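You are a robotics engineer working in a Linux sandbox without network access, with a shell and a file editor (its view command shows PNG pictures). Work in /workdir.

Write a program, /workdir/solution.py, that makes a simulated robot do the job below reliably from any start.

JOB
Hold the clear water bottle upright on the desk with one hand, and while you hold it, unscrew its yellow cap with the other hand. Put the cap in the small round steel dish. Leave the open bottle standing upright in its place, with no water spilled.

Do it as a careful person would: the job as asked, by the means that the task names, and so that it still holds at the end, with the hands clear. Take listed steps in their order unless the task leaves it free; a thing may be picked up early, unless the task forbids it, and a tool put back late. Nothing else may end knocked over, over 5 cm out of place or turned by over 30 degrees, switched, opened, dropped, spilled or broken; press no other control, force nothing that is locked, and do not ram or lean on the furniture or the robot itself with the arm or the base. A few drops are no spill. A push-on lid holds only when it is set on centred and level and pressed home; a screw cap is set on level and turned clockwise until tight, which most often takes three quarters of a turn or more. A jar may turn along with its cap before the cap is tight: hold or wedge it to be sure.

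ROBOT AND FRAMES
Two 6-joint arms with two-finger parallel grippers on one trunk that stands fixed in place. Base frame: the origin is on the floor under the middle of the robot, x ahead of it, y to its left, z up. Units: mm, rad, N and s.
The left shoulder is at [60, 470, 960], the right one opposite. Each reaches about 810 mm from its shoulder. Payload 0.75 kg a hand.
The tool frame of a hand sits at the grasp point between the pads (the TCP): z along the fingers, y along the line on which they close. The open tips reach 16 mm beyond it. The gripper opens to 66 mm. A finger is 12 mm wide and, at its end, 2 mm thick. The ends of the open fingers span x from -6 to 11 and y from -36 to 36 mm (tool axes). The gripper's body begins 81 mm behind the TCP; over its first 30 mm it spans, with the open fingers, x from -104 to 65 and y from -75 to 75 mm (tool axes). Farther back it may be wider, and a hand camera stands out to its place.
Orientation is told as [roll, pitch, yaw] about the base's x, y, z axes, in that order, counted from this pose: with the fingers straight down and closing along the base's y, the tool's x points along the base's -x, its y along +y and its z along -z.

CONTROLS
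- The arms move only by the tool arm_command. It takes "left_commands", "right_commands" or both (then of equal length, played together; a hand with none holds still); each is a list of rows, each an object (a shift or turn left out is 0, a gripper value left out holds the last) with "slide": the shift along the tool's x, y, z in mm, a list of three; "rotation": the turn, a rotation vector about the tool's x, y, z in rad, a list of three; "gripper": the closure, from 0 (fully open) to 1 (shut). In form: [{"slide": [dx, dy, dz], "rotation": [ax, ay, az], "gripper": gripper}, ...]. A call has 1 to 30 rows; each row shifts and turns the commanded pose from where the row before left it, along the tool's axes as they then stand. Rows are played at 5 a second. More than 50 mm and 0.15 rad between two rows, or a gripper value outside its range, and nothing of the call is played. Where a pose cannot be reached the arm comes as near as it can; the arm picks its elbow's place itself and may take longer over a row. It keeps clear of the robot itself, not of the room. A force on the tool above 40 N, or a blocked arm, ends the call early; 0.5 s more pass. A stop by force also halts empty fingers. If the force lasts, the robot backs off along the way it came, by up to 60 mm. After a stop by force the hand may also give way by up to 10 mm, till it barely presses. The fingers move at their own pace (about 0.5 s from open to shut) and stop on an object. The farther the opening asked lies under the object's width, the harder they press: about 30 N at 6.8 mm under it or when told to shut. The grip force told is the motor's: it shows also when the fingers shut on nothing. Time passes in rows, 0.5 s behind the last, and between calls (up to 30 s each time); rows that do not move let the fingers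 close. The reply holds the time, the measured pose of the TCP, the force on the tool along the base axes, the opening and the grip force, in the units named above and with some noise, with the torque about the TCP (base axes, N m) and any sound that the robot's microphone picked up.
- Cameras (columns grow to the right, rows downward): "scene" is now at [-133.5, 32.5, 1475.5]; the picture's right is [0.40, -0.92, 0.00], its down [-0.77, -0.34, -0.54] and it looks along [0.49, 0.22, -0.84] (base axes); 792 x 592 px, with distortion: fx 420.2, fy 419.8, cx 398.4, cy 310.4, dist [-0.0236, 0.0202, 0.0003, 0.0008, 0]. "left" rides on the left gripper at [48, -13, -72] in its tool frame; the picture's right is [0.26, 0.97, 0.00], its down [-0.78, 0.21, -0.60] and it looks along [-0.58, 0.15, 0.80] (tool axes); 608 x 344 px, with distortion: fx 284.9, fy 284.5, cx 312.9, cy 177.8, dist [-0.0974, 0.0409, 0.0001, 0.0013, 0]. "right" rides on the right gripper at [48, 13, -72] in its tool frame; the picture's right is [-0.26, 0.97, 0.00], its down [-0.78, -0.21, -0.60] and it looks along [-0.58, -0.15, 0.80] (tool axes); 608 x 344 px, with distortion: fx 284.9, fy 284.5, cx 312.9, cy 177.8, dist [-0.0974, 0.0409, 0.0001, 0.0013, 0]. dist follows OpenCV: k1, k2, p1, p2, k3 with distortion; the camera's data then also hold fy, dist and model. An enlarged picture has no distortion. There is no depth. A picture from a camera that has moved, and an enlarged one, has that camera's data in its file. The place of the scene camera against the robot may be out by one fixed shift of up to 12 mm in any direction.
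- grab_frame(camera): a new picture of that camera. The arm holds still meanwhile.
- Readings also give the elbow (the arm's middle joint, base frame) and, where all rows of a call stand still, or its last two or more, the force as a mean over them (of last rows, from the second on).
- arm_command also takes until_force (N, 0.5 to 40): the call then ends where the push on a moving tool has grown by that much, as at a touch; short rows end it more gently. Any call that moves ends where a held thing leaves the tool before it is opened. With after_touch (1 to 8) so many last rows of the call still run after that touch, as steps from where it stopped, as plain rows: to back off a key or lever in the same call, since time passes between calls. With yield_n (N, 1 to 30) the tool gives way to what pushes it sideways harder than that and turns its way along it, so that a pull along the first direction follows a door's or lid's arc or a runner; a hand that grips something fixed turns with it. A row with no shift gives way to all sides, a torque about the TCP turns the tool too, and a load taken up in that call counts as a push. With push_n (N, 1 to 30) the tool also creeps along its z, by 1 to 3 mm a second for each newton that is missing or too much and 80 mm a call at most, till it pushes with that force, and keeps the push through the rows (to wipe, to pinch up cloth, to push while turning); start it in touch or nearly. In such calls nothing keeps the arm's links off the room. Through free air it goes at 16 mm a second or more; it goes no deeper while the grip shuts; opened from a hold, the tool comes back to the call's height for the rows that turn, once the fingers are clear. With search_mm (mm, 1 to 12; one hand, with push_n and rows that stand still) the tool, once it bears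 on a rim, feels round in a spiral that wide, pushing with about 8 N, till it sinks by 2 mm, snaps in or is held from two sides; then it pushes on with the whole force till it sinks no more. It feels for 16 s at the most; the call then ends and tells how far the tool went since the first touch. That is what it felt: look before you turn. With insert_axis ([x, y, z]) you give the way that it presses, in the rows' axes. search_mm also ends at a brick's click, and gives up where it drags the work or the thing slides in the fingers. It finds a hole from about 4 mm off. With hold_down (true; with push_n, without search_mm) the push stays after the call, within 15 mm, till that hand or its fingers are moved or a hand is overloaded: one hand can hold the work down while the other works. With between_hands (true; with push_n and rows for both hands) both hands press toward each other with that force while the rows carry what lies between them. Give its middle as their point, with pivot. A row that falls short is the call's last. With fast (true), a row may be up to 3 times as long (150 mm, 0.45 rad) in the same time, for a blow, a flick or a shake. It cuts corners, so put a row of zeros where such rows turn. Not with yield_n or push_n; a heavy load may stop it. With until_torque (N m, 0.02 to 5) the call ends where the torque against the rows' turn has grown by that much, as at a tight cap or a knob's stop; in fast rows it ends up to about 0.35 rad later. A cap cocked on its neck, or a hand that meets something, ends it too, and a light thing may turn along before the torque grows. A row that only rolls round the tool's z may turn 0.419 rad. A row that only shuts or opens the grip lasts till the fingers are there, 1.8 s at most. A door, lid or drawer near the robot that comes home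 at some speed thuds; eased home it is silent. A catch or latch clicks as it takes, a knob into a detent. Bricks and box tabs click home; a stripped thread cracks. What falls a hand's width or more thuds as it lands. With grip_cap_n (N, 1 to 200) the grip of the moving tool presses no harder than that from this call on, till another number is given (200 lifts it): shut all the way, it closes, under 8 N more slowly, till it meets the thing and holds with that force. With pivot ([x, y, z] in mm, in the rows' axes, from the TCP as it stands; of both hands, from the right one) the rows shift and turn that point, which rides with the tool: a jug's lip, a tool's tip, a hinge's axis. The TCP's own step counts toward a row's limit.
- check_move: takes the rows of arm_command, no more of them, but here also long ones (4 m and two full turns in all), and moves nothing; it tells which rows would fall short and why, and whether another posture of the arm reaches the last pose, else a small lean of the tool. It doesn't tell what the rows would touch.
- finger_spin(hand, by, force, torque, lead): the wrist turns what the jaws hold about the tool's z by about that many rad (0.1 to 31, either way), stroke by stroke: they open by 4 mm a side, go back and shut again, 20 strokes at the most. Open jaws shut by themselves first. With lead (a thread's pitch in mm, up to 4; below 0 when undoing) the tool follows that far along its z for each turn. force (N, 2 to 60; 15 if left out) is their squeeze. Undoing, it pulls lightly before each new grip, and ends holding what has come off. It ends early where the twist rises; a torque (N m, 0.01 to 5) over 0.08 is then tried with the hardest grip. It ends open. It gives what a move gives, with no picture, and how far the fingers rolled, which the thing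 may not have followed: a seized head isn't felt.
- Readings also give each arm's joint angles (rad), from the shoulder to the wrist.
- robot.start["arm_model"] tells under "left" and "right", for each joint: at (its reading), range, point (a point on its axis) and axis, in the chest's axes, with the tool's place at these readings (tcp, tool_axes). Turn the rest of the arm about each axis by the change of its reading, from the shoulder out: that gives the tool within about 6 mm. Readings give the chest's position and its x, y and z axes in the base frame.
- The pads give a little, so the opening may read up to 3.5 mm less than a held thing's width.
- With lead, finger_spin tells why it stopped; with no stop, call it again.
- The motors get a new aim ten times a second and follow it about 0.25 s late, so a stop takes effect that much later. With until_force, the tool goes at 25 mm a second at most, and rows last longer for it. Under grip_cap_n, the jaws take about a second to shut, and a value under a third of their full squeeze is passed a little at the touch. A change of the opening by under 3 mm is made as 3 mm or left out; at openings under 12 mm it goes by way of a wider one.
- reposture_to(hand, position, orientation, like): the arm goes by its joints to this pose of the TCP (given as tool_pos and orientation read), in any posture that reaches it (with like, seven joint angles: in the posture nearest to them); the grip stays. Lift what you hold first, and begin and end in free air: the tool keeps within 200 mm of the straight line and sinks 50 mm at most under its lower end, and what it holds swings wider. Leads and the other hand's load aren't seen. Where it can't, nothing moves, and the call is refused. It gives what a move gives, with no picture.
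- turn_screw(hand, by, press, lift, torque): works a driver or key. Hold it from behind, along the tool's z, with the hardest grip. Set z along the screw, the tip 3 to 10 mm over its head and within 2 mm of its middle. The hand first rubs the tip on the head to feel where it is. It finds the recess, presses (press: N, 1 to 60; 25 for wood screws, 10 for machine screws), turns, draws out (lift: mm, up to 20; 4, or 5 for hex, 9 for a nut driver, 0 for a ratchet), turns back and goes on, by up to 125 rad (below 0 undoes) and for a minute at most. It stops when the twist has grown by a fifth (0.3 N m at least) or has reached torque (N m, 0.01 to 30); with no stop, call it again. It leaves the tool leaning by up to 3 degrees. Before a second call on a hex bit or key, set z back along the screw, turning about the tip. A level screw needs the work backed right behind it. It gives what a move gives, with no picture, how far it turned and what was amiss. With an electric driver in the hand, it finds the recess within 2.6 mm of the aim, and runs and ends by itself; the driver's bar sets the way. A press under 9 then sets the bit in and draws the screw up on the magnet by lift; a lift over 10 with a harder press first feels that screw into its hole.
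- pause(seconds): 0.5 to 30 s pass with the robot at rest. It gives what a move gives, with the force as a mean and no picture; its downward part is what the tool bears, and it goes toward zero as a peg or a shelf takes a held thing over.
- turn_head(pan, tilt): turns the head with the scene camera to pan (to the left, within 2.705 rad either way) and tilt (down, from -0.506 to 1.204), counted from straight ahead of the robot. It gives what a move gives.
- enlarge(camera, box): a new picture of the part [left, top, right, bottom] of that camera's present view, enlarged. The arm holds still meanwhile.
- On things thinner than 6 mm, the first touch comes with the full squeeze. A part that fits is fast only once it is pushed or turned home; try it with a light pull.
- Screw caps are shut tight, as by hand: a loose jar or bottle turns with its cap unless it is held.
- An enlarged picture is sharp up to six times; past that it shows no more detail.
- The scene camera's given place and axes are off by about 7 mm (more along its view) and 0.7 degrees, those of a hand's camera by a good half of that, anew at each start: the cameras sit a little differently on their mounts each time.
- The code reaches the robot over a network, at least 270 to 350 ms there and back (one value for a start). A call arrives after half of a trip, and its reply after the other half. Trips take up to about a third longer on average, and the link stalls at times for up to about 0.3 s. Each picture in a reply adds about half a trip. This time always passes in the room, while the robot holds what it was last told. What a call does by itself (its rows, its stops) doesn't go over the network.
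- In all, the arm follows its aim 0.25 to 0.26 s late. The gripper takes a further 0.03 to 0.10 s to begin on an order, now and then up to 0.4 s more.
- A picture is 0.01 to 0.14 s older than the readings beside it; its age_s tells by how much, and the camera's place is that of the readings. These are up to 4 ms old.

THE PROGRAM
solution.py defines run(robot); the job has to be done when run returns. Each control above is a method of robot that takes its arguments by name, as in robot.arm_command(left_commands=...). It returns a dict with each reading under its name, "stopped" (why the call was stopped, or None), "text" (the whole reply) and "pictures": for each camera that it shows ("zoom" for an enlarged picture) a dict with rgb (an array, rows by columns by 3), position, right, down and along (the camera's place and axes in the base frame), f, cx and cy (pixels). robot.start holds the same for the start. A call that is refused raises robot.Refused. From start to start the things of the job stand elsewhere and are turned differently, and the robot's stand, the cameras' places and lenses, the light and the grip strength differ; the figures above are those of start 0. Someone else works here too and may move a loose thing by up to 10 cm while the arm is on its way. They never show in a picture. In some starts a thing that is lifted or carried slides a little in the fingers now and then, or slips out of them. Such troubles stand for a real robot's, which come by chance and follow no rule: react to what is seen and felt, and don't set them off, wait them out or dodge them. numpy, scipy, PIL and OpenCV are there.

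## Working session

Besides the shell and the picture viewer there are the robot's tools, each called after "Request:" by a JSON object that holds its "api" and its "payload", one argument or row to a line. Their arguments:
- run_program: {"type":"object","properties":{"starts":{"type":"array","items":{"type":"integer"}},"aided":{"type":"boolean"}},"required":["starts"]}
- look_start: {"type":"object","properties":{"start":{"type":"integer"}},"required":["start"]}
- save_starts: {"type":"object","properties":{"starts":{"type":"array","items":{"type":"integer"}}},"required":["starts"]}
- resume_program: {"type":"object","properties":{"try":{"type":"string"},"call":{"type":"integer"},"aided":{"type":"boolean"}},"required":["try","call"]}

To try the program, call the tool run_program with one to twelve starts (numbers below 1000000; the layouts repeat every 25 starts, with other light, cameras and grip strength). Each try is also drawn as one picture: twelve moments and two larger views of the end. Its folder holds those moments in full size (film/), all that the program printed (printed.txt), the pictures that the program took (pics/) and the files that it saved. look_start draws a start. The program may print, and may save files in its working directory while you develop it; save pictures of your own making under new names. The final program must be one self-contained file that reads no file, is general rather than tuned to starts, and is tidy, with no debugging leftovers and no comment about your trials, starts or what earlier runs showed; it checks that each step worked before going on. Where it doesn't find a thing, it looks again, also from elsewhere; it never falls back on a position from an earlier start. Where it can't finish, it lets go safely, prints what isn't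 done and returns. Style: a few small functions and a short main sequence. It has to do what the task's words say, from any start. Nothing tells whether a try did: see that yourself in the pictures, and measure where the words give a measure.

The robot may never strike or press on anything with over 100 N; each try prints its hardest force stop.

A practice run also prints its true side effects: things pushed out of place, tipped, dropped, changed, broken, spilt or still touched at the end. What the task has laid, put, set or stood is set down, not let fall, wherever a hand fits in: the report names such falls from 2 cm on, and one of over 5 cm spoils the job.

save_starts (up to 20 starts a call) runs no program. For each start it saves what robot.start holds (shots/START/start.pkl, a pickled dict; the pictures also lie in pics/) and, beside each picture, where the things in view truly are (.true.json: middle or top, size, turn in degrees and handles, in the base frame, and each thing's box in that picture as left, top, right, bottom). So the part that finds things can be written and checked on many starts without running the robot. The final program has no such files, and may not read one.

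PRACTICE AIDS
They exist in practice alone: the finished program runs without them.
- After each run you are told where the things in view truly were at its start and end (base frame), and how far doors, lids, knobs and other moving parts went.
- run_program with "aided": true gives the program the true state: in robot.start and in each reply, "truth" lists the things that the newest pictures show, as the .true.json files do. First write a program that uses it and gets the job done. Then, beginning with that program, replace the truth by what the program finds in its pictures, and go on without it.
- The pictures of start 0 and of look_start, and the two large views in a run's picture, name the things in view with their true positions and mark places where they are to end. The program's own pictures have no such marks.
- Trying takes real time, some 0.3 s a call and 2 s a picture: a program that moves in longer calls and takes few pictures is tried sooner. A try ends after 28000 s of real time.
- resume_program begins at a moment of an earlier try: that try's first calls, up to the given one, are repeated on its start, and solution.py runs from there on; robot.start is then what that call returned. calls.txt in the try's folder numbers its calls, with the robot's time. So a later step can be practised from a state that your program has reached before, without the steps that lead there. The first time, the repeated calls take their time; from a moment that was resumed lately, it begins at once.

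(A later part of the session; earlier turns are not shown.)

View /tmp/a.png

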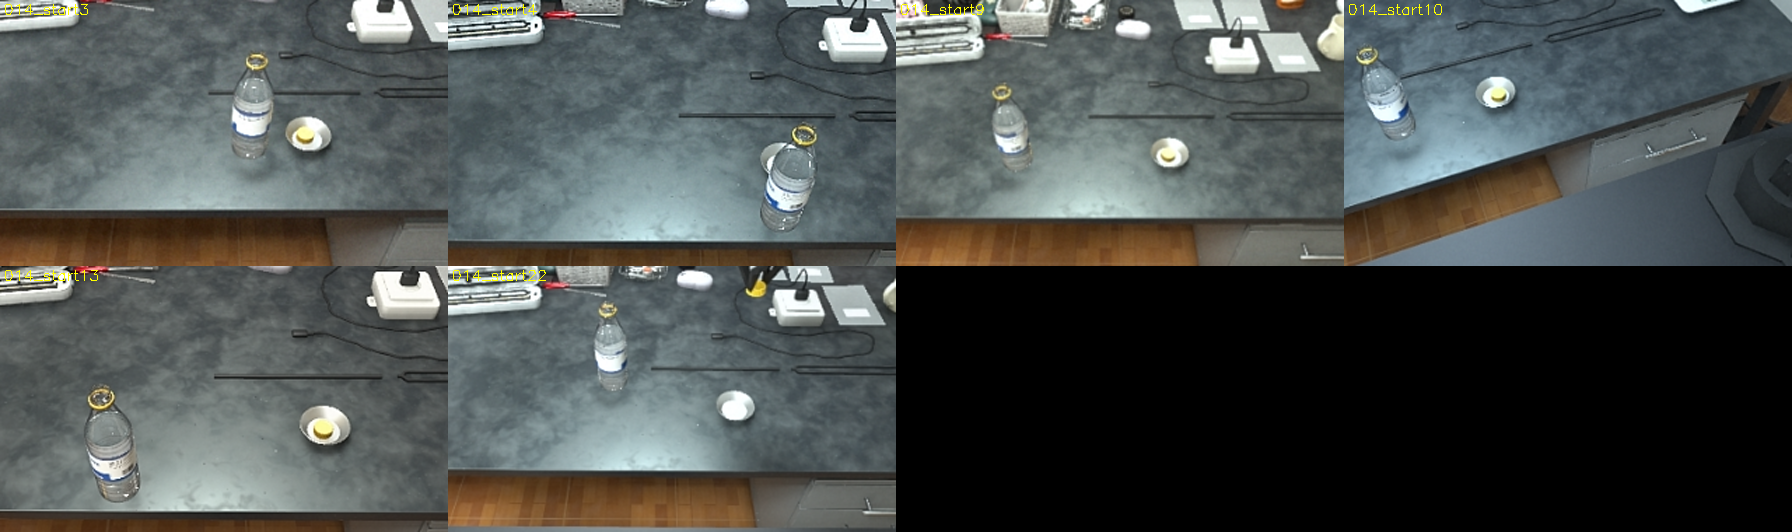

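```bash
cd /workdir && cat dev/main.py
```

```text
"""Hold the water bottle, unscrew its cap and put the cap in the steel dish.

Lengths are in mm and angles in rad, in the base frame unless said otherwise. The arms' readings are
less exact than the job needs, so each hand finds its target anew with its own camera.
"""
import warnings
from collections import namedtuple
from contextlib import suppress
from types import SimpleNamespace

import cv2
import numpy as np
from numpy.linalg import norm
from scipy.linalg import null_space
from scipy.ndimage import map_coordinates
from scipy.optimize import least_squares
from scipy.spatial.transform import Rotation

UP = np.array([0., 0., 1.])
DESK, CAP_TOP, TRAVEL = 750., 966., 1060.  # heights
CAP_RADIUS, CAP_HEIGHT, THREAD_PITCH = 15.7, 13., 4.
# Outline of the cap with the ring under it, as (radius, height from its top).
CAP_SHAPE = np.array([(14.05, 0), (14.75, -.6), (15.3, -1.5), (15.65, -3), (15.75, -12.5), (15.5, -18.45)])
DISH_CIRCLES = ((39.3, 18.), (26.6, 0.))  # rim and floor, from the middle of the floor
DISH_FLOOR = DESK + 2

UPPER_ARM, FOREARM, SHOULDER_LIMIT = 305.94, 300., 1.415
# Least and greatest lag of waist, shoulder and elbow, each when moving back and when moving on.
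LAG_LIMITS = np.array([[(-5, 10, -10), (-15, -15, -35)], [(15, 80, 40), (5, 25, 15)]]) / 1000
OPEN = 66.
PAD = np.array([2., 0., 11.])  # tool frame: the point between the pads by which a hand is steered
WRIST = np.array([0., 0., -200.])
# Tool frame: ends of the edges of one finger that the hand camera sees, with y from the finger's tip.
FINGER_EDGES = np.array([
    [(-2.02, -.14, 14), (-18.92, 4.62, -30)], [(-.72, 2.47, -8), (-11.31, 5.5, -35)],
    [(3.19, 2.48, -8), (7.07, 5.06, -30)], [(9.24, 3.6, 12), (16.07, 21.05, -25)],
    [(9.34, .24, 12), (15.75, 4.78, -25)], [(7.8, -.35, 16), (-.2, -.35, 16.07)]])
# Tool frame: balls (x, y, z, radius) that enclose the gripper.
GRIPPER = np.array([(3, 27, 8, 9), (3, -27, 8, 9), (-2, 36, -25, 22), (-2, -36, -25, 22), (-4, 42, -60, 30),
                    (-4, -42, -60, 30), (0, 50, -100, 40), (0, -50, -100, 40), (45, 0, -75, 28),
                    (-75, 0, -125, 38), (0, 0, -145, 42)], float)

Cap = namedtuple('Cap', 'place axis misfit')
Hold = namedtuple('Hold', 'drop rot depth')


class Failed(Exception):
    """The job can't be finished."""


# ---- Geometry

def unit(vector):
    return vector / norm(vector)


def apart(a, b):
    """Level distance between two points."""
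    return norm((a - b)[:2])


def turned(vector):
    return Rotation.from_rotvec(vector).as_matrix()


def frame(heading, tilt):
    """Tool axes with the fingers tilted from straight down toward the heading, and closing level."""
    return Rotation.from_euler('yz', [np.pi - tilt, heading]).as_matrix()


def circle(count):
    angles = np.linspace(0, 2 * np.pi, count, endpoint=False)
    return np.stack([np.cos(angles), np.sin(angles)], 1)


def grid(*axes):
    return np.stack(np.meshgrid(*axes), -1).reshape(-1, len(axes))


# ---- Pictures

def project(picture, points):
    rays = points - picture['position']
    depth = np.maximum(rays @ picture['along'], 1)
    x, y = rays @ picture['right'] / depth, rays @ picture['down'] / depth
    k1, k2, p1, p2, k3 = picture.get('dist', np.zeros(5))
    r2 = np.minimum(x * x + y * y, 3)
    gain = 1 + r2 * (k1 + r2 * (k2 + r2 * k3))
    x, y = x * gain + 2 * p1 * x * y + p2 * (r2 + 2 * x * x), y * gain + 2 * p2 * x * y + p1 * (r2 + 2 * y * y)
    return np.stack([picture['f'] * x + picture['cx'], picture.get('fy', picture['f']) * y + picture['cy']], -1)


def rays_through(picture, pixels):
    lens = np.array([[picture['f'], 0, picture['cx']], [0, picture['f'], picture['cy']], [0, 0, 1]])
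    flat = cv2.undistortPoints(pixels[:, None], lens, np.array(picture.get('dist', np.zeros(5))))[:, 0]
    rays = np.c_[flat, np.ones(len(flat))] @ np.array([picture['right'], picture['down'], picture['along']])
    return rays / norm(rays, axis=1, keepdims=True)


def match_edges(picture, curves, shifts, step, blur, signed=False):
    """The shift that lays the curves best on edges in the picture, refined from the given ones, and its score.

    Signed curves count only where they run anticlockwise round something bright.
    """
    grey = np.log(picture['rgb'].min(2) + 10.)
    for sigma in (blur, 1., .8):
        slopes = np.gradient(cv2.GaussianBlur(grey, (0, 0), sigma))
        pixels = project(picture, curves + shifts[:, None, None])
        du, dv = np.moveaxis(np.gradient(pixels, axis=2), -1, 0)
        gv, gu = (map_coordinates(slope, [pixels[..., 1], pixels[..., 0]], order=1) for slope in slopes)
        across = ((gu * dv - gv * du) / (np.hypot(du, dv) + 1e-9) / (np.hypot(gu, gv) + .03)).mean(2)
        scores = np.where(signed, across, abs(across)).mean(1)
        best, step = shifts[scores.argmax()], step / 3
        shifts = best + step * grid(*[np.arange(-5, 6)] * 3)
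    return best, scores.max()


def find_dish(picture, near=None):
    """Middle of the dish's floor, close to a given place or anywhere on the desk; None if it isn't seen."""
    curves = np.concatenate([np.c_[radius * circle(36), np.full(36, height)].reshape(6, 6, 3)
                             for radius, height in DISH_CIRCLES])
    if near is None:
        places = grid(np.arange(280, 680, 4.), np.arange(-420, 200, 4.), [DISH_FLOOR])
    else:
        places = near + grid(np.arange(-60, 61, 3.), np.arange(-60, 61, 3.), np.arange(-24, 25, 6.))
    place, score = match_edges(picture, curves, places, 3., 1.5 if near is None else 2.5, np.arange(12) >= 6)
    if near is None:
        place = on_level(picture, place, DISH_FLOOR)
    return place if score > (.62 if near is None else .47) else None


def on_level(picture, point, height):
    """Where the line of sight through a point meets a height."""
    ray = point - picture['position']
    return picture['position'] + ray * (height - picture['position'][2]) / ray[2]


def yellow_outlines(picture):
    """Convex outlines of the yellow patches, largest first."""
    rgb = cv2.GaussianBlur(picture['rgb'], (0, 0), .8)
    hue, _, value = cv2.split(cv2.cvtColor(rgb, cv2.COLOR_RGB2HSV))
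    yellowness = rgb[..., :2].min(2).astype(np.int16) - rgb[..., 2]
    least = np.maximum(np.clip(.4 * value, 14, 36), .45 * cv2.dilate(yellowness, np.ones((5, 5))))
    mask = ((hue >= 18) & (hue <= 44) & (yellowness > least)).astype(np.uint8)
    mask = cv2.morphologyEx(mask, cv2.MORPH_CLOSE, np.ones((5, 5), np.uint8))
    contours = cv2.findContours(mask, cv2.RETR_EXTERNAL, cv2.CHAIN_APPROX_SIMPLE)[0]
    hulls = sorted(map(cv2.convexHull, contours), key=cv2.contourArea, reverse=True)
    return [hull[:, 0].astype(float) for hull in hulls[:20] if cv2.contourArea(hull) > 25]


def fit_cap(picture, outline, axis=UP, stiffness=(1.5, 30), top_only=False):
    """Pose in which the cap on the bottle has this outline.

    The stiffness holds the axis near the given one, against leaning sideways and toward the camera.
    """
    ways, rays = circle(48), rays_through(picture, outline)
    distance = 2.2 * CAP_RADIUS / norm(rays[:, None] - rays, axis=2).max()
    guess = picture['position'] + distance * unit(rays.mean(0)) - axis * CAP_SHAPE[-1, 1] / 2
    sideways = unit(np.cross(axis, rays.mean(0)))
    leans = np.array([sideways, np.cross(axis, sideways)])
    body = (CAP_SHAPE[:, 1, None, None] * axis + CAP_SHAPE[:, 0, None, None] * (ways @ leans)).reshape(-1, 3)
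    footward = unit(project(picture, guess - axis) - project(picture, guess))
    used = ways[ways @ footward < .55] if top_only else ways
    seen = (outline @ used.T).max(0)

    def misfit(pose):
        spin = turned(np.cross(axis, pose[3:] @ leans))
        extent = (project(picture, pose[:3] + body @ spin.T) @ used.T).max(0)
        return np.r_[(extent - seen) * distance / picture['f'], pose[3:] * stiffness]

    pose = np.r_[guess, 0, 0]
    for loss, scale in (('soft_l1', 1.), ('cauchy', .1 + distance / 1500)):
        fit = least_squares(misfit, pose, x_scale=[1, 1, 1, .03, .03], loss=loss, f_scale=scale, max_nfev=20)
        pose = fit.x
    return Cap(pose[:3], unit(axis + pose[3:] @ leans), np.percentile(np.abs(fit.fun[:-2]), 75))


def find_cap(picture, near, **how):
    """The cap on the bottle, close to a given place; None if it isn't seen."""
    caps = [fit_cap(picture, outline, **how) for outline in yellow_outlines(picture)[:4]]
    caps = [cap for cap in caps if cap.misfit < 1 and apart(cap.place, near) < 140 and abs((cap.place - near)[2]) < 45]
    return min(caps, key=lambda cap: cap.misfit, default=None)


def size_error(picture, point, height):
    """How badly a point that was placed by its seen size fits a height over the working part of the desk."""
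    place = on_level(picture, point, height)
    if not (260 < place[0] < 720 and abs(place[1]) < 650):
        return np.inf
    return abs(np.log(norm(point - picture['position']) / norm(place - picture['position'])))


def spot_bottle(picture):
    """The top of the bottle's cap, anywhere on the desk; None if it isn't seen."""
    caps = [fit_cap(picture, outline, stiffness=(15, 15)) for outline in yellow_outlines(picture)]
    caps = [cap for cap in caps if cap.misfit < 2.5 and size_error(picture, cap.place, CAP_TOP) < .25]
    best = min(caps, key=lambda cap: cap.misfit + 5 * size_error(picture, cap.place, CAP_TOP), default=None)
    return best and on_level(picture, best.place, CAP_TOP)


def loose_caps(picture):
    """For each yellow patch, the middle of a cap as wide. Its shape doesn't count, as glare may whiten the top."""
    for outline in yellow_outlines(picture):
        rays = rays_through(picture, outline)
        ahead = unit(rays.mean(0))
        across = null_space([ahead])
        centre, radius = cv2.minEnclosingCircle(np.float32(picture['f'] * rays @ across / (rays @ ahead)[:, None]))
        yield picture['position'] + (picture['f'] * ahead + across @ centre) * (CAP_RADIUS + 1) / (radius + .3)


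def find_loose_cap(picture, near):
    """The middle of the cap that lies close to a given place; None if it isn't seen."""
    caps = [cap for cap in loose_caps(picture) if apart(cap, near) < 110 and abs((cap - near)[2]) < 35]
    return min(caps, key=lambda cap: norm(cap - near), default=None)


def is_in_dish(picture, near):
    """Whether the dish is seen close to a given place, with the cap in it."""
    dish = find_dish(picture, near)
    return dish is not None and any(apart(on_level(picture, cap, dish[2] + 8), dish) < 27
                                    for cap in loose_caps(picture))


def is_ring(picture, patch, bottle):
    """Whether a yellow patch lies where the ring on the open bottle's neck should be."""
    return apart(on_level(picture, patch, CAP_TOP - 16), bottle) < 45


def spot_loose_cap(picture, bottle):
    """The cap lying anywhere on the desk and whether it is in the dish; None if it isn't seen."""
    caps = [cap for cap in loose_caps(picture)
            if size_error(picture, cap, DESK + 8) < .3 and not is_ring(picture, cap, bottle)]
    if not caps:
        return None
    cap = on_level(picture, min(caps, key=lambda cap: apart(cap, bottle)), DESK + 8)
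    return cap, is_in_dish(picture, cap)


def is_bare(picture, spot, up_to):
    """Whether the picture shows nothing but plain desk around a spot, and from there on up to some x."""
    grey = np.log(cv2.GaussianBlur(picture['rgb'].mean(2), (0, 0), 1) + 10)
    area = spot + grid(np.arange(-50, max(up_to - spot[0], 35), 2.), np.arange(-35, 36, 2.), [0])
    return map_coordinates(np.hypot(*np.gradient(grey)), project(picture, area).T[::-1], order=1, cval=1).max() < .07


# ---- Arms

class Hand:
    """One arm, steered by the point between its pads.

    Waist, shoulder and elbow stop short of their command by a lag that depends on the way they last
    moved. The lags are measured after each move and allowed for in the next.
    """

    def __init__(self, robot, name):
        self.robot, self.name, self.side = robot, name, 1 if name == 'left' else -1
        self.shoulder = np.add(robot.start['arm_model'][name]['point'][1], robot.start['chest position'])
        self.lag = np.array([[.002, .03, .012], [-.002, .006, -.004]])  # by joint, moving back and on
        self.sense = np.zeros(3, int)
        self.read(robot.start)
        self.aim, self.rot, self.droop = (self.tcp, self.axes), self.axes, np.zeros(3)
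        self.held = None  # middle and axis of the cap that it carries, in the tool frame
        self.camera_shift = self.calibrate(robot.start['pictures'][name])

    def read(self, reply):
        self.tcp = np.array(reply[self.name + '_tool_pos'])
        self.axes = Rotation.from_euler('xyz', reply[self.name + '_orientation']).as_matrix() * [-1, 1, -1]
        self.point = self.tcp + self.axes @ PAD
        self.angles = self.solve(self.tcp + self.axes @ WRIST)
        self.width = reply[self.name + '_gripper_width']
        self.joints = np.array(reply[self.name + '_joint angles'])

    def calibrate(self, picture):
        """How far the hand camera truly sits from its given place, from the fingers in its picture."""
        share = np.linspace(0, 1, 16)[:, None]
        edges = FINGER_EDGES[:, None, 0] * (1 - share) + FINGER_EDGES[:, None, 1] * share + [0, self.width / 2, 0]
        curves = self.tcp + np.concatenate([edges, edges * [1, -1, 1]]) @ self.axes.T
        return -match_edges(picture, curves, grid(*[np.arange(-12., 13)] * 3), 1., 2.)[0] @ self.axes

    def look(self):
        picture = self.robot.grab_frame(camera=self.name)['pictures'][self.name]
        return {**picture, 'position': picture['position'] + self.axes @ self.camera_shift}

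    def heading_to(self, point):
        return np.arctan2(*(point - self.shoulder)[1::-1])

    def solve(self, wrist):
        """Waist angle, upper arm's angle from upright and elbow's bend that bring the wrist to a place."""
        offset = wrist - self.shoulder
        span = min(norm(offset), UPPER_ARM + FOREARM - .01)
        at_shoulder = np.arccos((span ** 2 + UPPER_ARM ** 2 - FOREARM ** 2) / (2 * span * UPPER_ARM))
        at_wrist = np.arccos((span ** 2 + FOREARM ** 2 - UPPER_ARM ** 2) / (2 * span * FOREARM))
        return np.array([self.heading_to(wrist), np.arccos(unit(offset)[2]) - at_shoulder, at_shoulder + at_wrist])

    def links(self, angles):
        """Elbow, wrist and the forearm's axes."""
        upper, fore = Rotation.from_euler('yz', [(angles[1], angles[0]), (angles[1] + angles[2], angles[0])]).as_matrix()
        elbow = self.shoulder + UPPER_ARM * upper[:, 2]
        return elbow, elbow + FOREARM * fore[:, 2], fore

    def reaches(self, point, rot, bend=.48):
        angles = self.solve(point + rot @ (WRIST - PAD))
        return angles[1] < SHOULDER_LIMIT - .01 and bend < angles[2] < 2.7

    def within_reach(self, point, rot, span=588.):
        """The point, drawn in level toward the shoulder if the arm would be stretched there."""
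        offset = point + rot @ (WRIST - PAD) - self.shoulder
< truncated lines 309-444 >
...if strokes is None:
        return None
    for height, tilt, depth in HOLDS:
        for aside in min(strokes[0], .6) * np.array([1, .5, 0]):
            rot = frame(holder.heading_to(top) - holder.side * aside, tilt)
            if holder.reaches(top - (CAP_TOP - height) * UP + depth * rot[:, 2], rot, .45 if aside else .32):
                return Hold(CAP_TOP - height, rot, depth)
    return None


def close_in(holder, turner, top):
    """Bring the open fingers around the cap from the side; its top as last seen, or None if it was lost."""
    far = min(190, apart(top, holder.shoulder) - 330)
    rot = frame(holder.heading_to(top), 1.42)
    holder.swing(top - (far + 20) * rot[:, 2] * [1, 1, 0] + 110 * UP, rot)
    axes = [UP]
    for gap in (far, 110, 65, 30, 0):
        hold = plan_hold(holder, turner, top)
        if hold is None:
            return None
        rot = rot if gap == far else hold.rot
        x, y, _ = np.median(axes[-3:], axis=0) @ rot
        rot = rot @ turned(np.arctan(y / x) * UP * (gap < 50))
        holder.settle(top - 10 * UP + (hold.depth - gap) * rot[:, 2] * [1, 1, 0], rot, within=5 if gap else 2)
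        cap = find_cap(holder.look(), top, top_only=True)
        if cap is None or gap < far and apart(cap.place, top) > 30:
            return None
        top = cap.place
        axes += [cap.axis] * (gap > 50)
    return top


def let_go(job):
    """Open the hand that holds the bottle, rise to where the bottle is thin, back away and park."""
    hand, job.holder = job.holder, None
    hand.grip(OPEN)
    hand.settle(np.r_[hand.point[:2], CAP_TOP - 15], within=10, pace=8)
    hand.move(hand.within_reach(hand.point - 90 * hand.rot[:, 2] + 20 * UP, hand.rot), pace=15)
    hand.park()


def hold_bottle(job):
    """Grip the bottle with one hand; gives the other one, which is the right hand wherever that can turn the cap."""
    left, right = job.left, job.right
    for _ in range(4):
        top = search(job.robot, (left, right), spot_bottle, 'bottle')
        to_left, to_right = apart(top, left.shoulder), apart(top, right.shoulder)
        holder, turner = (left, right) if to_right < max(to_left, 685) and to_left > 465 else (right, left)
        if plan_hold(holder, turner, top) is None:
            raise Failed('the bottle is out of reach')
        top = close_in(holder, turner, top)
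        if top is None or plan_hold(holder, turner, top) is None:
            holder.park()
            continue
        drop, _, depth = plan_hold(holder, turner, top)
        place = top - drop * UP + depth * holder.rot[:, 2] * [1, 1, 0]
        job.holder, job.bottle = holder, top
        holder.settle(np.r_[place[:2], top[2] - 35], pace=8)
        holder.settle(place, within=4, pace=6)
        holder.grip(0, force=20)
        if holder.width > 40:
            return turner
        let_go(job)
    raise Failed("the bottle can't be gripped")


# ---- Unscrewing

def plan_strokes(hand, top):
    """The least tilt at which the hand can swing well about the cap, and how far to either side."""
    heading, best = hand.heading_to(top), None
    for tilt in (0, .25, .35, .45, .55, .65, .75, .85, .95, 1.05):
        sweeps = np.arange(.25, .8, .05) if tilt else [1.45]
        sweeps = [sweep for sweep in sweeps if hand.reaches(top + 8 * UP, frame(heading + sweep, tilt))]
        if sweeps and (best is None or sweeps[-1] > best[1]):
            best = tilt, sweeps[-1]
        if best and best[1] > .58:
            break
    return best


def straddle(hand, cap, heading, tilt, square_up=False):
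    """Set the open fingers around the cap, square to its axis; gives the cap as last seen."""
    sink = 10 - 6.6 * np.sin(tilt) - 5 * np.cos(tilt)
    for _ in range(5):
        hand.settle(cap.place - sink * cap.axis, turned(np.cross(UP, cap.axis)) @ frame(heading, tilt), pace=22)
        if square_up:
            seen = find_cap(hand.look(), cap.place)
        else:
            seen = find_cap(hand.look(), cap.place, axis=cap.axis, stiffness=(100, 100), top_only=True)
        if seen is None:
            heading += .12 * np.sign(hand.heading_to(cap.place) - heading)
            continue
        askew, cap = norm(seen.axis - cap.axis), seen
        if norm(cap.place - sink * cap.axis - hand.point) < 2.4 and askew < .035:
            return cap
    if seen is None or norm(cap.place - sink * cap.axis - hand.point) > 4:
        raise Failed("the fingers can't be set around the cap")
    return cap


def yellow_length(hand, axis):
    """How long the cap and the ring under it look along their axis, in mm."""
    picture = hand.look()
    middle, lower = project(picture, hand.point - np.outer([5, 6], axis))
    near = [o for o in yellow_outlines(picture) if norm(o.mean(0) - middle) < 110 and np.ptp(o[:, 0]) > 25]
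    if not near:
        raise Failed("the cap isn't seen between the fingers")
    return np.ptp(np.concatenate(near) @ unit(lower - middle)) / norm(lower - middle)


def comes_off(hand, axis):
    """Pull lightly, and see whether the cap leaves the ring behind."""
    start, length = hand.point, yellow_length(hand, axis)
    for pull in (9, 13):
        hand.move(start + pull * UP, pace=5, free=False)
        if hand.point[2] - start[2] > 6:
            break
    if yellow_length(hand, axis) > length + 2.5:
        return True
    hand.move(start, pace=5, free=False)
    return False


def look_down_on(hand, top):
    """The cap as the hand that is to turn it sees it from above."""
    tilt, sweep = plan_strokes(hand, top)
    for share in (1, 0, -1):
        rot = frame(hand.heading_to(top) + share * sweep, tilt)
        for place in (top - 80 * rot[:, 2] + 40 * UP, top - 65 * rot[:, 2]):
            hand.move(hand.within_reach(place, rot), rot)
        cap = find_cap(hand.look(), top)
        if cap is not None and plan_strokes(hand, cap.place):
            return cap._replace(axis=UP)
    raise Failed("the cap isn't seen within reach")


def unscrew(job, hand):
    """Turn the cap stroke by stroke until it lifts off."""
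    cap = look_down_on(hand, job.bottle)
    job.bottle, heading = cap.place, hand.heading_to(cap.place)
    tilt, sweep = plan_strokes(hand, cap.place)
    hand.grip(56)
    rot = frame(heading + sweep, tilt)
    hand.settle(hand.within_reach(cap.place + 18 * UP, rot), rot, within=5)
    cap = straddle(hand, cap, heading + sweep, tilt, square_up=True)
    end, end_rot, end_axis = hand.point, hand.rot, cap.axis
    for stroke in range(1, int(8 / sweep)):
        cap = straddle(hand, cap, heading - sweep, tilt, square_up=stroke == 1)
        hand.grip(0)
        if not hand.grips_cap():
            raise Failed("the cap can't be gripped")
        held = (cap.place - CAP_HEIGHT / 2 * cap.axis - hand.point) @ hand.axes, cap.axis @ hand.axes
        turns = stroke * sweep / np.pi
        hand.move(end + min(turns, 1.2) * THREAD_PITCH * UP, end_rot, pace=18, free=False)
        if turns > .5 and comes_off(hand, end_axis):
            hand.held = held
            hand.move(hand.within_reach(hand.point + 15 * UP, hand.rot, 596.), pace=6)
            hand.rise(TRAVEL - 30)
            return
        hand.grip(56)
    raise Failed("the cap doesn't come off")


# ---- Bringing the cap to the dish

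def obstacles_of(job, dish_size=0):
    """Balls (x, y, z, radius) round the bottle, the hand that holds it and, if a size is given, the dish."""
    balls = [(*job.bottle[:2], z, 34 if z < 910 else 22) for z in np.arange(DESK + 10, CAP_TOP, 20)]
    if job.holder:
        balls += list(job.holder.balls(job.holder.point, job.holder.rot))
    if dish_size:
        balls.append((*job.dish, dish_size))
    return np.array(balls)


def way_down(hand, target, rot):
    """Places on the way from the travel height down to a target on the desk."""
    hover = target - 120 * rot[:, 2]
    return np.array([hand.within_reach(np.r_[hover[:2], TRAVEL - 30], rot), hover, target])


def best_frame(hand, target, obstacles, wish=lambda rot: 0):
    """Cost and tool axes of the best way down to a place on the desk: in reach, clear, and as wished."""
    options = []
    for turn, tilt in grid(np.linspace(-1.5, 1.5, 13), np.linspace(-.6, .6, 13)):
        rot = frame(hand.heading_to(target) + turn, tilt)
        way = way_down(hand, target, rot)
        forearm = hand.links(hand.solve(target + rot @ (WRIST - PAD)))[2]
        if hand.reaches(way[1], rot) and hand.reaches(way[2], rot) and forearm[:, 0] @ rot[:, 2] > .25:
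            balls = np.concatenate([hand.balls(place, rot) for place in (*np.linspace(*way[:2], 4), way[1:].mean(0), way[2])])
            room = (norm(balls[:, None, :3] - obstacles[:, :3], axis=2) - balls[:, None, 3] - obstacles[:, 3]).min()
            if room > 0:
                options.append(((max(45 - room, 0) / 15) ** 2 + .1 * abs(turn) + 2 * tilt ** 2 + wish(rot), rot))
    return min(options, key=lambda option: option[0], default=(np.inf, None))


def come_over(hand, target, obstacles, wish=lambda rot: 0):
    """Bring the hand to hover over a place on the desk."""
    rot = best_frame(hand, target, obstacles, wish)[1]
    if rot is None:
        raise Failed(f'the {hand.name} hand has no clear way down to the desk')
    entry, hover, _ = way_down(hand, target, rot)
    hand.rise(entry[2])
    halfway = (hand.point + entry) / 2
    upright = frame(hand.heading_to(halfway), 0)
    hand.move(hand.within_reach(halfway, upright), upright)
    hand.move(entry, rot)
    hand.settle(hover, within=6, pace=22)


def level_cap(hand):
    """A wish for poses in which the carried cap lies level."""
    return lambda rot: norm((rot @ hand.held[1])[:2]) ** 2


def set_down(hand, spot):
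    """Lower the cap till it is just over a spot, let it go and back off."""
    middle, axis = (hand.axes @ vector for vector in hand.held)
    place = spot - middle + (CAP_HEIGHT / 2 * abs(axis[2]) + CAP_RADIUS * norm(axis[:2]) + 3) * UP
    hand.settle(place + 18 * UP, within=3)
    hand.move(place, pace=6, free=False)
    hand.grip(hand.width + 10)
    hand.held = None
    hand.move(hand.point + 25 * UP, pace=8)
    hand.move(spot - 130 * hand.rot[:, 2])


def put_in_dish(job, hand):
    """Set the carried cap in the dish; True if it is then seen to lie there."""
    for _ in range(3):
        come_over(hand, job.dish + 12 * UP, obstacles_of(job), level_cap(hand))
        seen = find_dish(hand.look(), job.dish)
        if seen is not None:
            hand.settle(seen - 80 * hand.rot[:, 2], within=4)
            seen = find_dish(hand.look(), seen)
        if not hand.carries():
            return False
        if seen is not None:
            job.dish = seen
            set_down(hand, seen)
            return is_in_dish(hand.look(), seen)
        hand.rise()
        job.dish = search(job.robot, [hand], find_dish, 'dish')
    raise Failed("the dish isn't seen from above")


def lay_down(job, hand, takers):
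    """Set the carried cap on a bare spot of the desk that these hands all get down to; gives the spot."""
    obstacles, on_desk = obstacles_of(job, 42), min(job.bottle[0], job.dish[0])
    job.robot.turn_head(pan=0, tilt=.85)
    picture = job.robot.grab_frame(camera='scene')['pictures']['scene']
    spots = grid(on_desk + np.array([-60, -30, 0, 30]), np.arange(-120, 121, 30), [DESK])
    costs = [sum(best_frame(taker, spot + 10 * UP, obstacles)[0] for taker in takers)
             + (0 if is_bare(picture, spot, on_desk) else 5 if spot[0] >= on_desk else np.inf) for spot in spots]
    spot = spots[np.argmin(costs)] + (job.bottle[2] - CAP_TOP) * UP
    come_over(hand, spot + 10 * UP, obstacles, level_cap(hand))
    if not hand.carries():
        return None
    set_down(hand, spot)
    return spot + CAP_HEIGHT / 2 * UP


def pick_up(job, cap):
    """Take the cap from the desk, with the right hand if that gets at it."""
    obstacles = obstacles_of(job, 20)
    hand = job.right if best_frame(job.right, cap, obstacles)[0] < 6 else job.left
    hand.grip(52)
    come_over(hand, cap, obstacles)
    for back in (55, 22, 0):
        cap = find_loose_cap(hand.look(), cap)
        if cap is None or not hand.reaches(cap, hand.rot, .4):
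            return
        if back:
            hand.settle(cap + 3 * UP - back * hand.rot[:, 2], within=2 + back / 25)
    hand.move(cap + 3 * UP, pace=6, free=False)
    hand.grip(0)
    hand.held = (cap - hand.point) @ hand.axes, UP @ hand.axes
    hand.move(hand.point + 25 * UP, pace=8)
    hand.move(cap - 120 * hand.rot[:, 2])


def bring_to_dish(job):
    """Bring the cap to the dish from wherever it is. The left hand passes it to the right by way of the desk."""
    left, right, laid = job.left, job.right, None
    for _ in range(9):
        if right.carries():
            if put_in_dish(job, right):
                return
            continue
        clear_hands(job)
        if left.carries():
            laid = lay_down(job, left, (left, right))
        elif laid is not None:
            pick_up(job, laid)
            laid = None
        else:
            cap, in_dish = search(job.robot, (right, left), lambda picture: spot_loose_cap(picture, job.bottle), 'cap')
            if in_dish:
                return
            pick_up(job, cap)
    raise Failed("the cap can't be brought to the dish")


# ---- The job

def clear_hands(job):
    """Let go of the bottle and park the hands; one that carries the cap only makes room."""
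    for hand in (job.left, job.right):
        if hand is job.holder:
            continue
        if not hand.carries():
            hand.park()
        elif job.holder:
            aside = np.array([job.bottle[0], job.bottle[1] + 170 * hand.side, TRAVEL])
            hand.move(hand.within_reach(aside, hand.rot))
    if job.holder:
        let_go(job)


def check_bottle(job):
    """See that the open bottle stands in its place, by the ring on its neck."""
    def spot_ring(picture):
        return any(is_ring(picture, patch, job.bottle) for patch in loose_caps(picture)) or None

    search(job.robot, [job.left], spot_ring, 'open bottle, upright in its place,')


def give_up(job):
    """Lay the cap down or leave it where it is, and get the hands clear."""
    for hand in (job.left, job.right):
        with suppress(Failed, job.robot.Refused):
            if hand.carries():
                lay_down(job, hand, [hand])
            elif hand is not job.holder:
                hand.grip(OPEN)
    with suppress(Failed, job.robot.Refused):
        clear_hands(job)


def run(robot):
    job = SimpleNamespace(robot=robot, left=Hand(robot, 'left'), right=Hand(robot, 'right'), holder=None)
    try:
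        clear_hands(job)
        job.dish = search(robot, [job.right], find_dish, 'dish')
        turner = hold_bottle(job)
        unscrew(job, turner)
        bring_to_dish(job)
        clear_hands(job)
        check_bottle(job)
    except (Failed, robot.Refused) as reason:
        print(f'Not done: {reason}.')
        give_up(job)
```

```bash
cd /workdir && cat dev/wrap.py dev/build.sh dev/logs.py dev/report.py dev/brief.sh; ls runs | tail -20; ls runs/014_start22 runs/014_start22/pics
```

```text
# ================= development logging (not part of the final program)
import pickle as _pk, functools as _ft, traceback as _tb, time as _time
np.set_printoptions(precision=1, suppress=True, linewidth=220)
_LOG = []
def _tr(r):
    out = []
    for t in r.get('truth', []):
        if t['name'] in ('water bottle','lid','steel screw dish'): out.append(f"{t['name'][0]}{[round(v) for v in t['centre']]} y{t.get('yaw',0):.0f} t{t.get('tilt')}")
    return ' '.join(out)
class _Proxy:
    def __init__(s, robot): s._r = robot; s.start = robot.start; s.Refused = robot.Refused; s.n = 0
    def __getattr__(s, name):
        def call(**k):
            r = getattr(s._r, name)(**k); s.n += 1; s.last = r
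            _LOG.append((name, k, r))
            extra = [l for l in r['text'].split('\n') if not l.startswith(('time', 'left_', 'right_', 'chest', 'head')) and 'joints allow' not in l and 'stops so far' not in l and 'stopped in' not in l] if name in ('arm_command', 'reposture_to') else ''
            if name in ('grab_frame', 'enlarge'): print(f'#{s.n} PIC {k["camera"]}', _tr(r), flush=True)
            elif r['stopped'] or extra: print(f'#{s.n} !! {name} stopped={r["stopped"]}', extra)
            return r
        return call
def _fmt(v):
    if isinstance(v, Hand): return v.name
    if isinstance(v, Cap): return f'Cap({v.place}, ax{np.degrees(v.axis[:2])}, {v.misfit:.2f})'
    if isinstance(v, (tuple, list)): return '(' + ', '.join(map(_fmt, v)) + ')'
    if isinstance(v, np.ndarray) and v.shape == (3, 3): return f'rot(z={np.degrees(np.arctan2(-v[0,1],v[1,1])):.0f},t={np.degrees(np.arccos(-v[2,2])):.0f})'
    if isinstance(v, float): return f'{v:.2f}'
    return str(v)
def _trace(name):
    f = globals().get(name)
    if f is None: return
    @_ft.wraps(f)
    def g(*a, **k):
        t = _time.process_time(); r = f(*a, **k)
        _LOG.append(('fn:' + name, [x for x in a if isinstance(x, (dict, np.ndarray, float, int))] + [k], tuple(r) if isinstance(r, Cap) else r if isinstance(r, (np.ndarray, float)) else None))
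        print(f'   {name} -> {_fmt(r)}  [{_time.process_time() - t:.1f}s]'); return r
    globals()[name] = g
for _n in ('find_dish match_edges find_cap spot_bottle find_loose_cap yellow_length comes_off hold_bottle unscrew '
           'put_in_dish pick_up close_in spot_loose_cap is_in_dish lay_down check_bottle').split(): _trace(_n)
def _trace_m(name):
    f = getattr(Hand, name)
    def g(s, *a, **k):
        r = f(s, *a, **k); L = s.robot.last
        if name == 'grip': print(f'#{s.robot.n} {s.name} grip {a} {k} -> w={s.width} F={L[s.name + "_gripper_force"]} at {s.point}')
        else: print(f'#{s.robot.n} t={L["time"]:.0f} {s.name[0]} {name} {a[0]} {_fmt(s.rot)} err {s.point - a[0]} lag {(s.lag.T * 1000).round().astype(int).tolist()} s{s.sense} F{L[s.name + "_wrist_force"]} Tz {L[s.name + "_torque"][2]} w{s.width}' + ('' if k.get('free', True) else ' CONTACT'))
        return r
    setattr(Hand, name, g)
for _n in ('move', 'swing', 'grip'): _trace_m(_n)
_run = run
def run(robot):
    print('start', _tr(robot.start)); _LOG.append(('start', {}, robot.start))
    try: _run(_Proxy(robot))
    except Exception: print(_tb.format_exc())
    print('.\n'*0+'END '+'='*2600)
    _pk.dump(_LOG, open('log.pkl', 'wb'))
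#!/bin/bash
cd /workdir; cat dev/main.py dev/wrap.py > solution.py; python3 -m py_compile solution.py && echo built
import sys,pickle,cv2,numpy as np,glob,json
sys.path.insert(0,'/workdir/dev')
import main as M
from view import mosaic
np.set_printoptions(precision=1,suppress=True,linewidth=220)
def load(f): return pickle.load(open(glob.glob(f'/workdir/runs/{f}*/log.pkl')[0],'rb'))
def calls(f,name): return [(a,r) for n,a,r in load(f) if n=='fn:'+name]
def outl(p,sc=1):
    im=cv2.resize(p['rgb'][...,::-1].copy(),None,fx=sc,fy=sc,interpolation=cv2.INTER_CUBIC)
    for o in M.yellow_outlines(p): cv2.polylines(im,[((o+.5)*sc).astype(np.int32)],True,(255,0,255),1)
    return im
from logs import *
import re,os
ims=[]
for d in sorted(sum((glob.glob(f'/workdir/runs/{a}*') for a in sys.argv[1:]),[]),key=lambda d:(d.split('/')[-1][:3],int(d.split('start')[1].split('_')[0]))):
    L=pickle.load(open(d+'/log.pkl','rb')); txt=open(d+'/printed.txt').read()
    tr={}; B=[]; 
    for n,k,r in L:
        if isinstance(r,dict) and 'truth' in r and n in('start','grab_frame'):
            for t in r['truth']:
                tr.setdefault(t['name'],[]).append(t)
    line=os.path.basename(d)
    if tr:
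        b=tr['water bottle']; c=np.array([t['centre'] for t in b]); 
        line+=f" bottle{c[0][:2]} maxmove {np.linalg.norm(c-c[0],axis=1).max():.0f} maxz {c[:,2].max():.0f} tilt {max(t.get('tilt') or 0 for t in b)} yaw {np.ptp(np.unwrap([t['yaw'] for t in b],period=360)):.0f}"
        ds=np.array([t['centre'] for t in tr['steel screw dish']]); l=tr['lid'][-1]
        line+=f" dishmove {np.linalg.norm(ds[-1]-ds[0]):.0f} cap-dish {np.array(l['centre'])-ds[-1]} t{l.get('tilt')}"
    print(line)
    ev=[]
    for l in txt.split('\n'):
        l=l.strip()
        if m:=re.match(r'(comes_off|put_in_dish|is_in_dish) -> (\w+)',l): ev.append(m[1][:3]+':'+m[2][0])
        elif m:=re.match(r'(find_cap|find_dish|spot_bottle|find_loose_cap|close_in|spot_loose_cap) -> None',l): ev.append(m[1]+'?')
        elif m:=re.match(r'lay_down -> (.*?)  \[\d',l): ev.append('lay'+re.sub(' +',' ',m[1]))
        elif m:=re.match(r'#\d+ (\w)\w+ grip \(0,\).* w=([\d.]+)',l): ev.append(f'{m[1]}{m[2]}')
        elif '!!' in l: ev.append('\n      '+l[:170]+'\n     ')
        elif l.startswith(('Not done','Traceback')) or 'Error' in l: ev.append('\n      '+l)
    print('     ',' '.join(ev))
    P=[r['pictures'][k['camera']] for n,k,r in L if n=='grab_frame']
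    sc=[r['pictures']['scene'] for n,k,r in L if n=='grab_frame' and k['camera']=='scene'][-1]
    im=cv2.resize(sc['rgb'][215:405,250:570,::-1],None,fx=1.4,fy=1.4,interpolation=cv2.INTER_CUBIC); cv2.putText(im,os.path.basename(d),(3,14),0,.5,(0,255,255),1); ims.append(im)
mosaic(ims,4,'/tmp/a.png')
#!/bin/bash
# usage: brief.sh run [from] [to]
sed -n "${2:-1},${3:-999}p" /workdir/runs/$1/printed.txt | grep -v match_edges | sed -E 's/ lag \[\[.*\]\] s\[[01 ]*\]//; s/  \[[0-9.]+s\]//; s/ s\[[0-9, -]+\] y-90 t0//; s/ +/ /g' | cut -c1-200
003_start0
004_start8
005_start8
006_start8
007_start8
008_start8
009_start2
010_start6
011_start6
012_start2
012_start5
012_start6
013_start2
013_start5
014_start10
014_start13
014_start22
014_start3
014_start4
014_start9
runs/014_start22:
calls.txt
film
film.png
log.pkl
pics
printed.txt
solution.py

runs/014_start22/pics:
000_left.json
000_left.png
000_right.json
000_right.png
000_scene.json
000_scene.png
006_scene.json
006_scene.png
008_scene.json
008_scene.png
012_right.json
012_right.png
014_right.json
014_right.png
017_right.json
017_right.png
019_right.json
019_right.png
021_right.json
021_right.png
030_left.json
030_left.png
037_left.json
037_left.png
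039_left.json
039_left.png
043_left.json
043_left.png
045_left.json
045_left.png
052_left.json
052_left.png
059_left.json
059_left.png
063_left.json
063_left.png
067_left.json
067_left.png
072_left.json
072_left.png
075_left.json
075_left.png
079_left.json
079_left.png
081_left.json
081_left.png
095_scene.json
095_scene.png
114_right.json
114_right.png
116_right.json
116_right.png
118_right.json
118_right.png
129_right.json
129_right.png
132_scene.json
132_scene.png
136_right.json
136_right.png
139_scene.json
139_scene.png
143_right.json
143_right.png
146_scene.json
146_scene.png
149_scene.json
149_scene.png
```

```bash
cd /workdir && sed -n 305,447p dev/main.py
```

```text
    def within_reach(self, point, rot, span=588.):
        """The point, drawn in level toward the shoulder if the arm would be stretched there."""
        offset = point + rot @ (WRIST - PAD) - self.shoulder
        excess = norm(offset[:2]) - np.sqrt(span ** 2 - offset[2] ** 2)
        return point - max(excess, 0) * unit(offset * [1, 1, 0])

    def balls(self, point, rot):
        """Balls (x, y, z, radius) that enclose gripper and forearm in a pose."""
        elbow, wrist, _ = self.links(self.solve(point + rot @ (WRIST - PAD)))
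        centres = np.r_[point + (GRIPPER[:, :3] - PAD) @ rot.T, np.linspace(wrist, elbow, 7)]
        return np.c_[centres, np.r_[GRIPPER[:, 3], np.full(7, 45.)]]

    def rows_to(self, tcp, axes):
        """Rows that take the commanded pose to this one."""
        start, start_axes = self.aim
        turn = Rotation.from_matrix(start_axes.T @ axes).as_rotvec()
        count = int(max(norm(tcp - start) / 48, norm(turn) / .145)) + 1
        self.aim = tcp, axes
        return [{'slide': ((tcp - start) / count @ start_axes @ turned(turn * i / count)).tolist(),
                 'rotation': (turn / count).tolist()} for i in range(count)]

    def send(self, rows, **options):
        """Play the rows; False if they were stopped."""
        for i in range(0, len(rows), 30):
            reply = self.robot.arm_command(**{self.name + '_commands': rows[i:i + 30]}, **options)
            self.read(reply)
            if reply['stopped']:
                self.aim, self.rot, self.droop = (self.tcp, self.axes), self.axes, np.zeros(3)
                return False
        return True

    def learn(self, ordered):
        """Note the lags after a free move, and as droop the part of the error that they don't explain."""
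        low, high = LAG_LIMITS[:, self.sense, range(3)]
        lag = np.clip(self.angles - ordered, low, high)
        self.lag[self.sense, range(3)] = lag
        self.lag = np.array([np.maximum(self.lag[0], lag), np.minimum(self.lag[1], lag)])
        self.droop = np.clip(self.point - self.links(ordered + lag)[1] - self.rot @ (PAD - WRIST), -15, 15)

    def path_to(self, point, rot, pace):
        """Rows for a straight move with the lags allowed for, and the joint angles that the last one orders."""
        turn = Rotation.from_matrix(rot @ self.rot.T).as_rotvec()
        count = int(max(norm(point - self.point), norm(turn) * 200) / pace) + 1
        rows, last = [], self.angles
        for share in np.arange(1, count + 1) / count:
            axes = turned(turn * share) @ self.rot
            place = self.within_reach(self.point + (point - self.point) * share - self.droop, axes, 599.)
            wanted = self.solve(place + axes @ (WRIST - PAD))
            self.sense, last = np.where(abs(wanted - last) > 5e-4, wanted > last, self.sense), wanted
            ordered = np.minimum(wanted - self.lag[self.sense, range(3)], [3, SHOULDER_LIMIT, 2.88])
            _, wrist, forearm = self.links(ordered)
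            axes = forearm @ self.links(wanted)[2].T @ axes
            rows += self.rows_to(wrist - axes @ WRIST, axes)
        return rows, ordered

    def move(self, point, rot=None, pace=25, free=True):
        """Go straight to a pose at so many mm a row; not free means in touch with something."""
        rot = self.rot if rot is None else rot
        for slower in (1, 2, 3):
            rows, ordered = self.path_to(point, rot, pace / slower)
            self.rot = rot
            if self.send(rows + [{}]):
                if free:
                    self.learn(ordered)
                return
        raise Failed(f'the {self.name} arm is blocked')

    def settle(self, point, rot=None, within=2., pace=15):
        """Go to a pose and correct until the reading agrees."""
        for _ in range(8):
            self.move(point, rot, pace)
            if norm(point - self.point) < within:
                return

    def swing(self, point, rot):
        """Go to a pose in free air by the joints."""
        tcp, before = point - rot @ PAD, self.angles
        with warnings.catch_warnings():
            warnings.simplefilter('ignore')
            orientation = Rotation.from_matrix(rot * [-1, 1, -1]).as_euler('xyz')
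        self.read(self.robot.reposture_to(hand=self.name, position=tcp.tolist(), orientation=orientation.tolist(),
                                          like=(self.joints * [1, 1, 1, 1, 0, 1, 0]).tolist()))
        ordered = self.solve(tcp + rot @ WRIST)
        self.aim, self.rot, self.sense = (tcp, rot), rot, (ordered > before).astype(int)
        self.learn(ordered)

    def grip(self, opening, force=200):
        self.send([{'gripper': 1 - opening / OPEN}, {}, {}], grip_cap_n=force)

    def rise(self, height=TRAVEL):
        if self.point[2] < height - 10:
            self.move(self.within_reach(np.r_[self.point[:2], height], self.rot))

    def park(self):
        place = np.array([290, 400 * self.side, 1130.])
        if norm(self.point - place) > 25:
            self.rise(TRAVEL + 30)
            self.swing(place, frame(self.heading_to(place), 0))

    def grips_cap(self):
        return 9 < self.width < 34

    def carries(self):
        return self.held is not None and self.grips_cap()


def search(robot, hands, detect, what):
    """Look for a thing with the scene camera, then from above with these hands' cameras."""
    for pan, tilt in ((0, .85), (-.35, .95), (.35, .95)):
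        robot.turn_head(pan=pan, tilt=tilt)
        found = detect(robot.grab_frame(camera='scene')['pictures']['scene'])
        if found is not None:
            return found
    for hand in hands:
        for x, y in ((400, 260), (420, 80), (400, 420)):
            place = np.array([x, y * hand.side, TRAVEL + 20])
            hand.rise()
            rot = frame(hand.heading_to(place), 0)
            hand.move(hand.within_reach(place, rot), rot)
            found = detect(hand.look())
            if found is not None:
                break
        if not hand.carries():
            hand.park()
        if found is not None:
            return found
    raise Failed(f"the {what} can't be found")


# ---- Holding the bottle

# Ways to hold the bottle, best first: height, the hand's tilt, and how far the pad point lies past its axis.
HOLDS = ((850, 1.45, 23), (865, 1.45, 23), (880, 1.37, 20), (888, 1.37, 14), (912, 1.42, 11), (915, 1.42, 4))


def plan_hold(holder, turner, top):
    """The best way to hold the bottle, swung aside if the turning hand has to tilt; None if there is none."""
    strokes = plan_strokes(turner, top)
    if strokes is None:
        return None
    for height, tilt, depth in HOLDS:
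        for aside in min(strokes[0], .6) * np.array([1, .5, 0]):
            rot = frame(holder.heading_to(top) - holder.side * aside, tilt)
```

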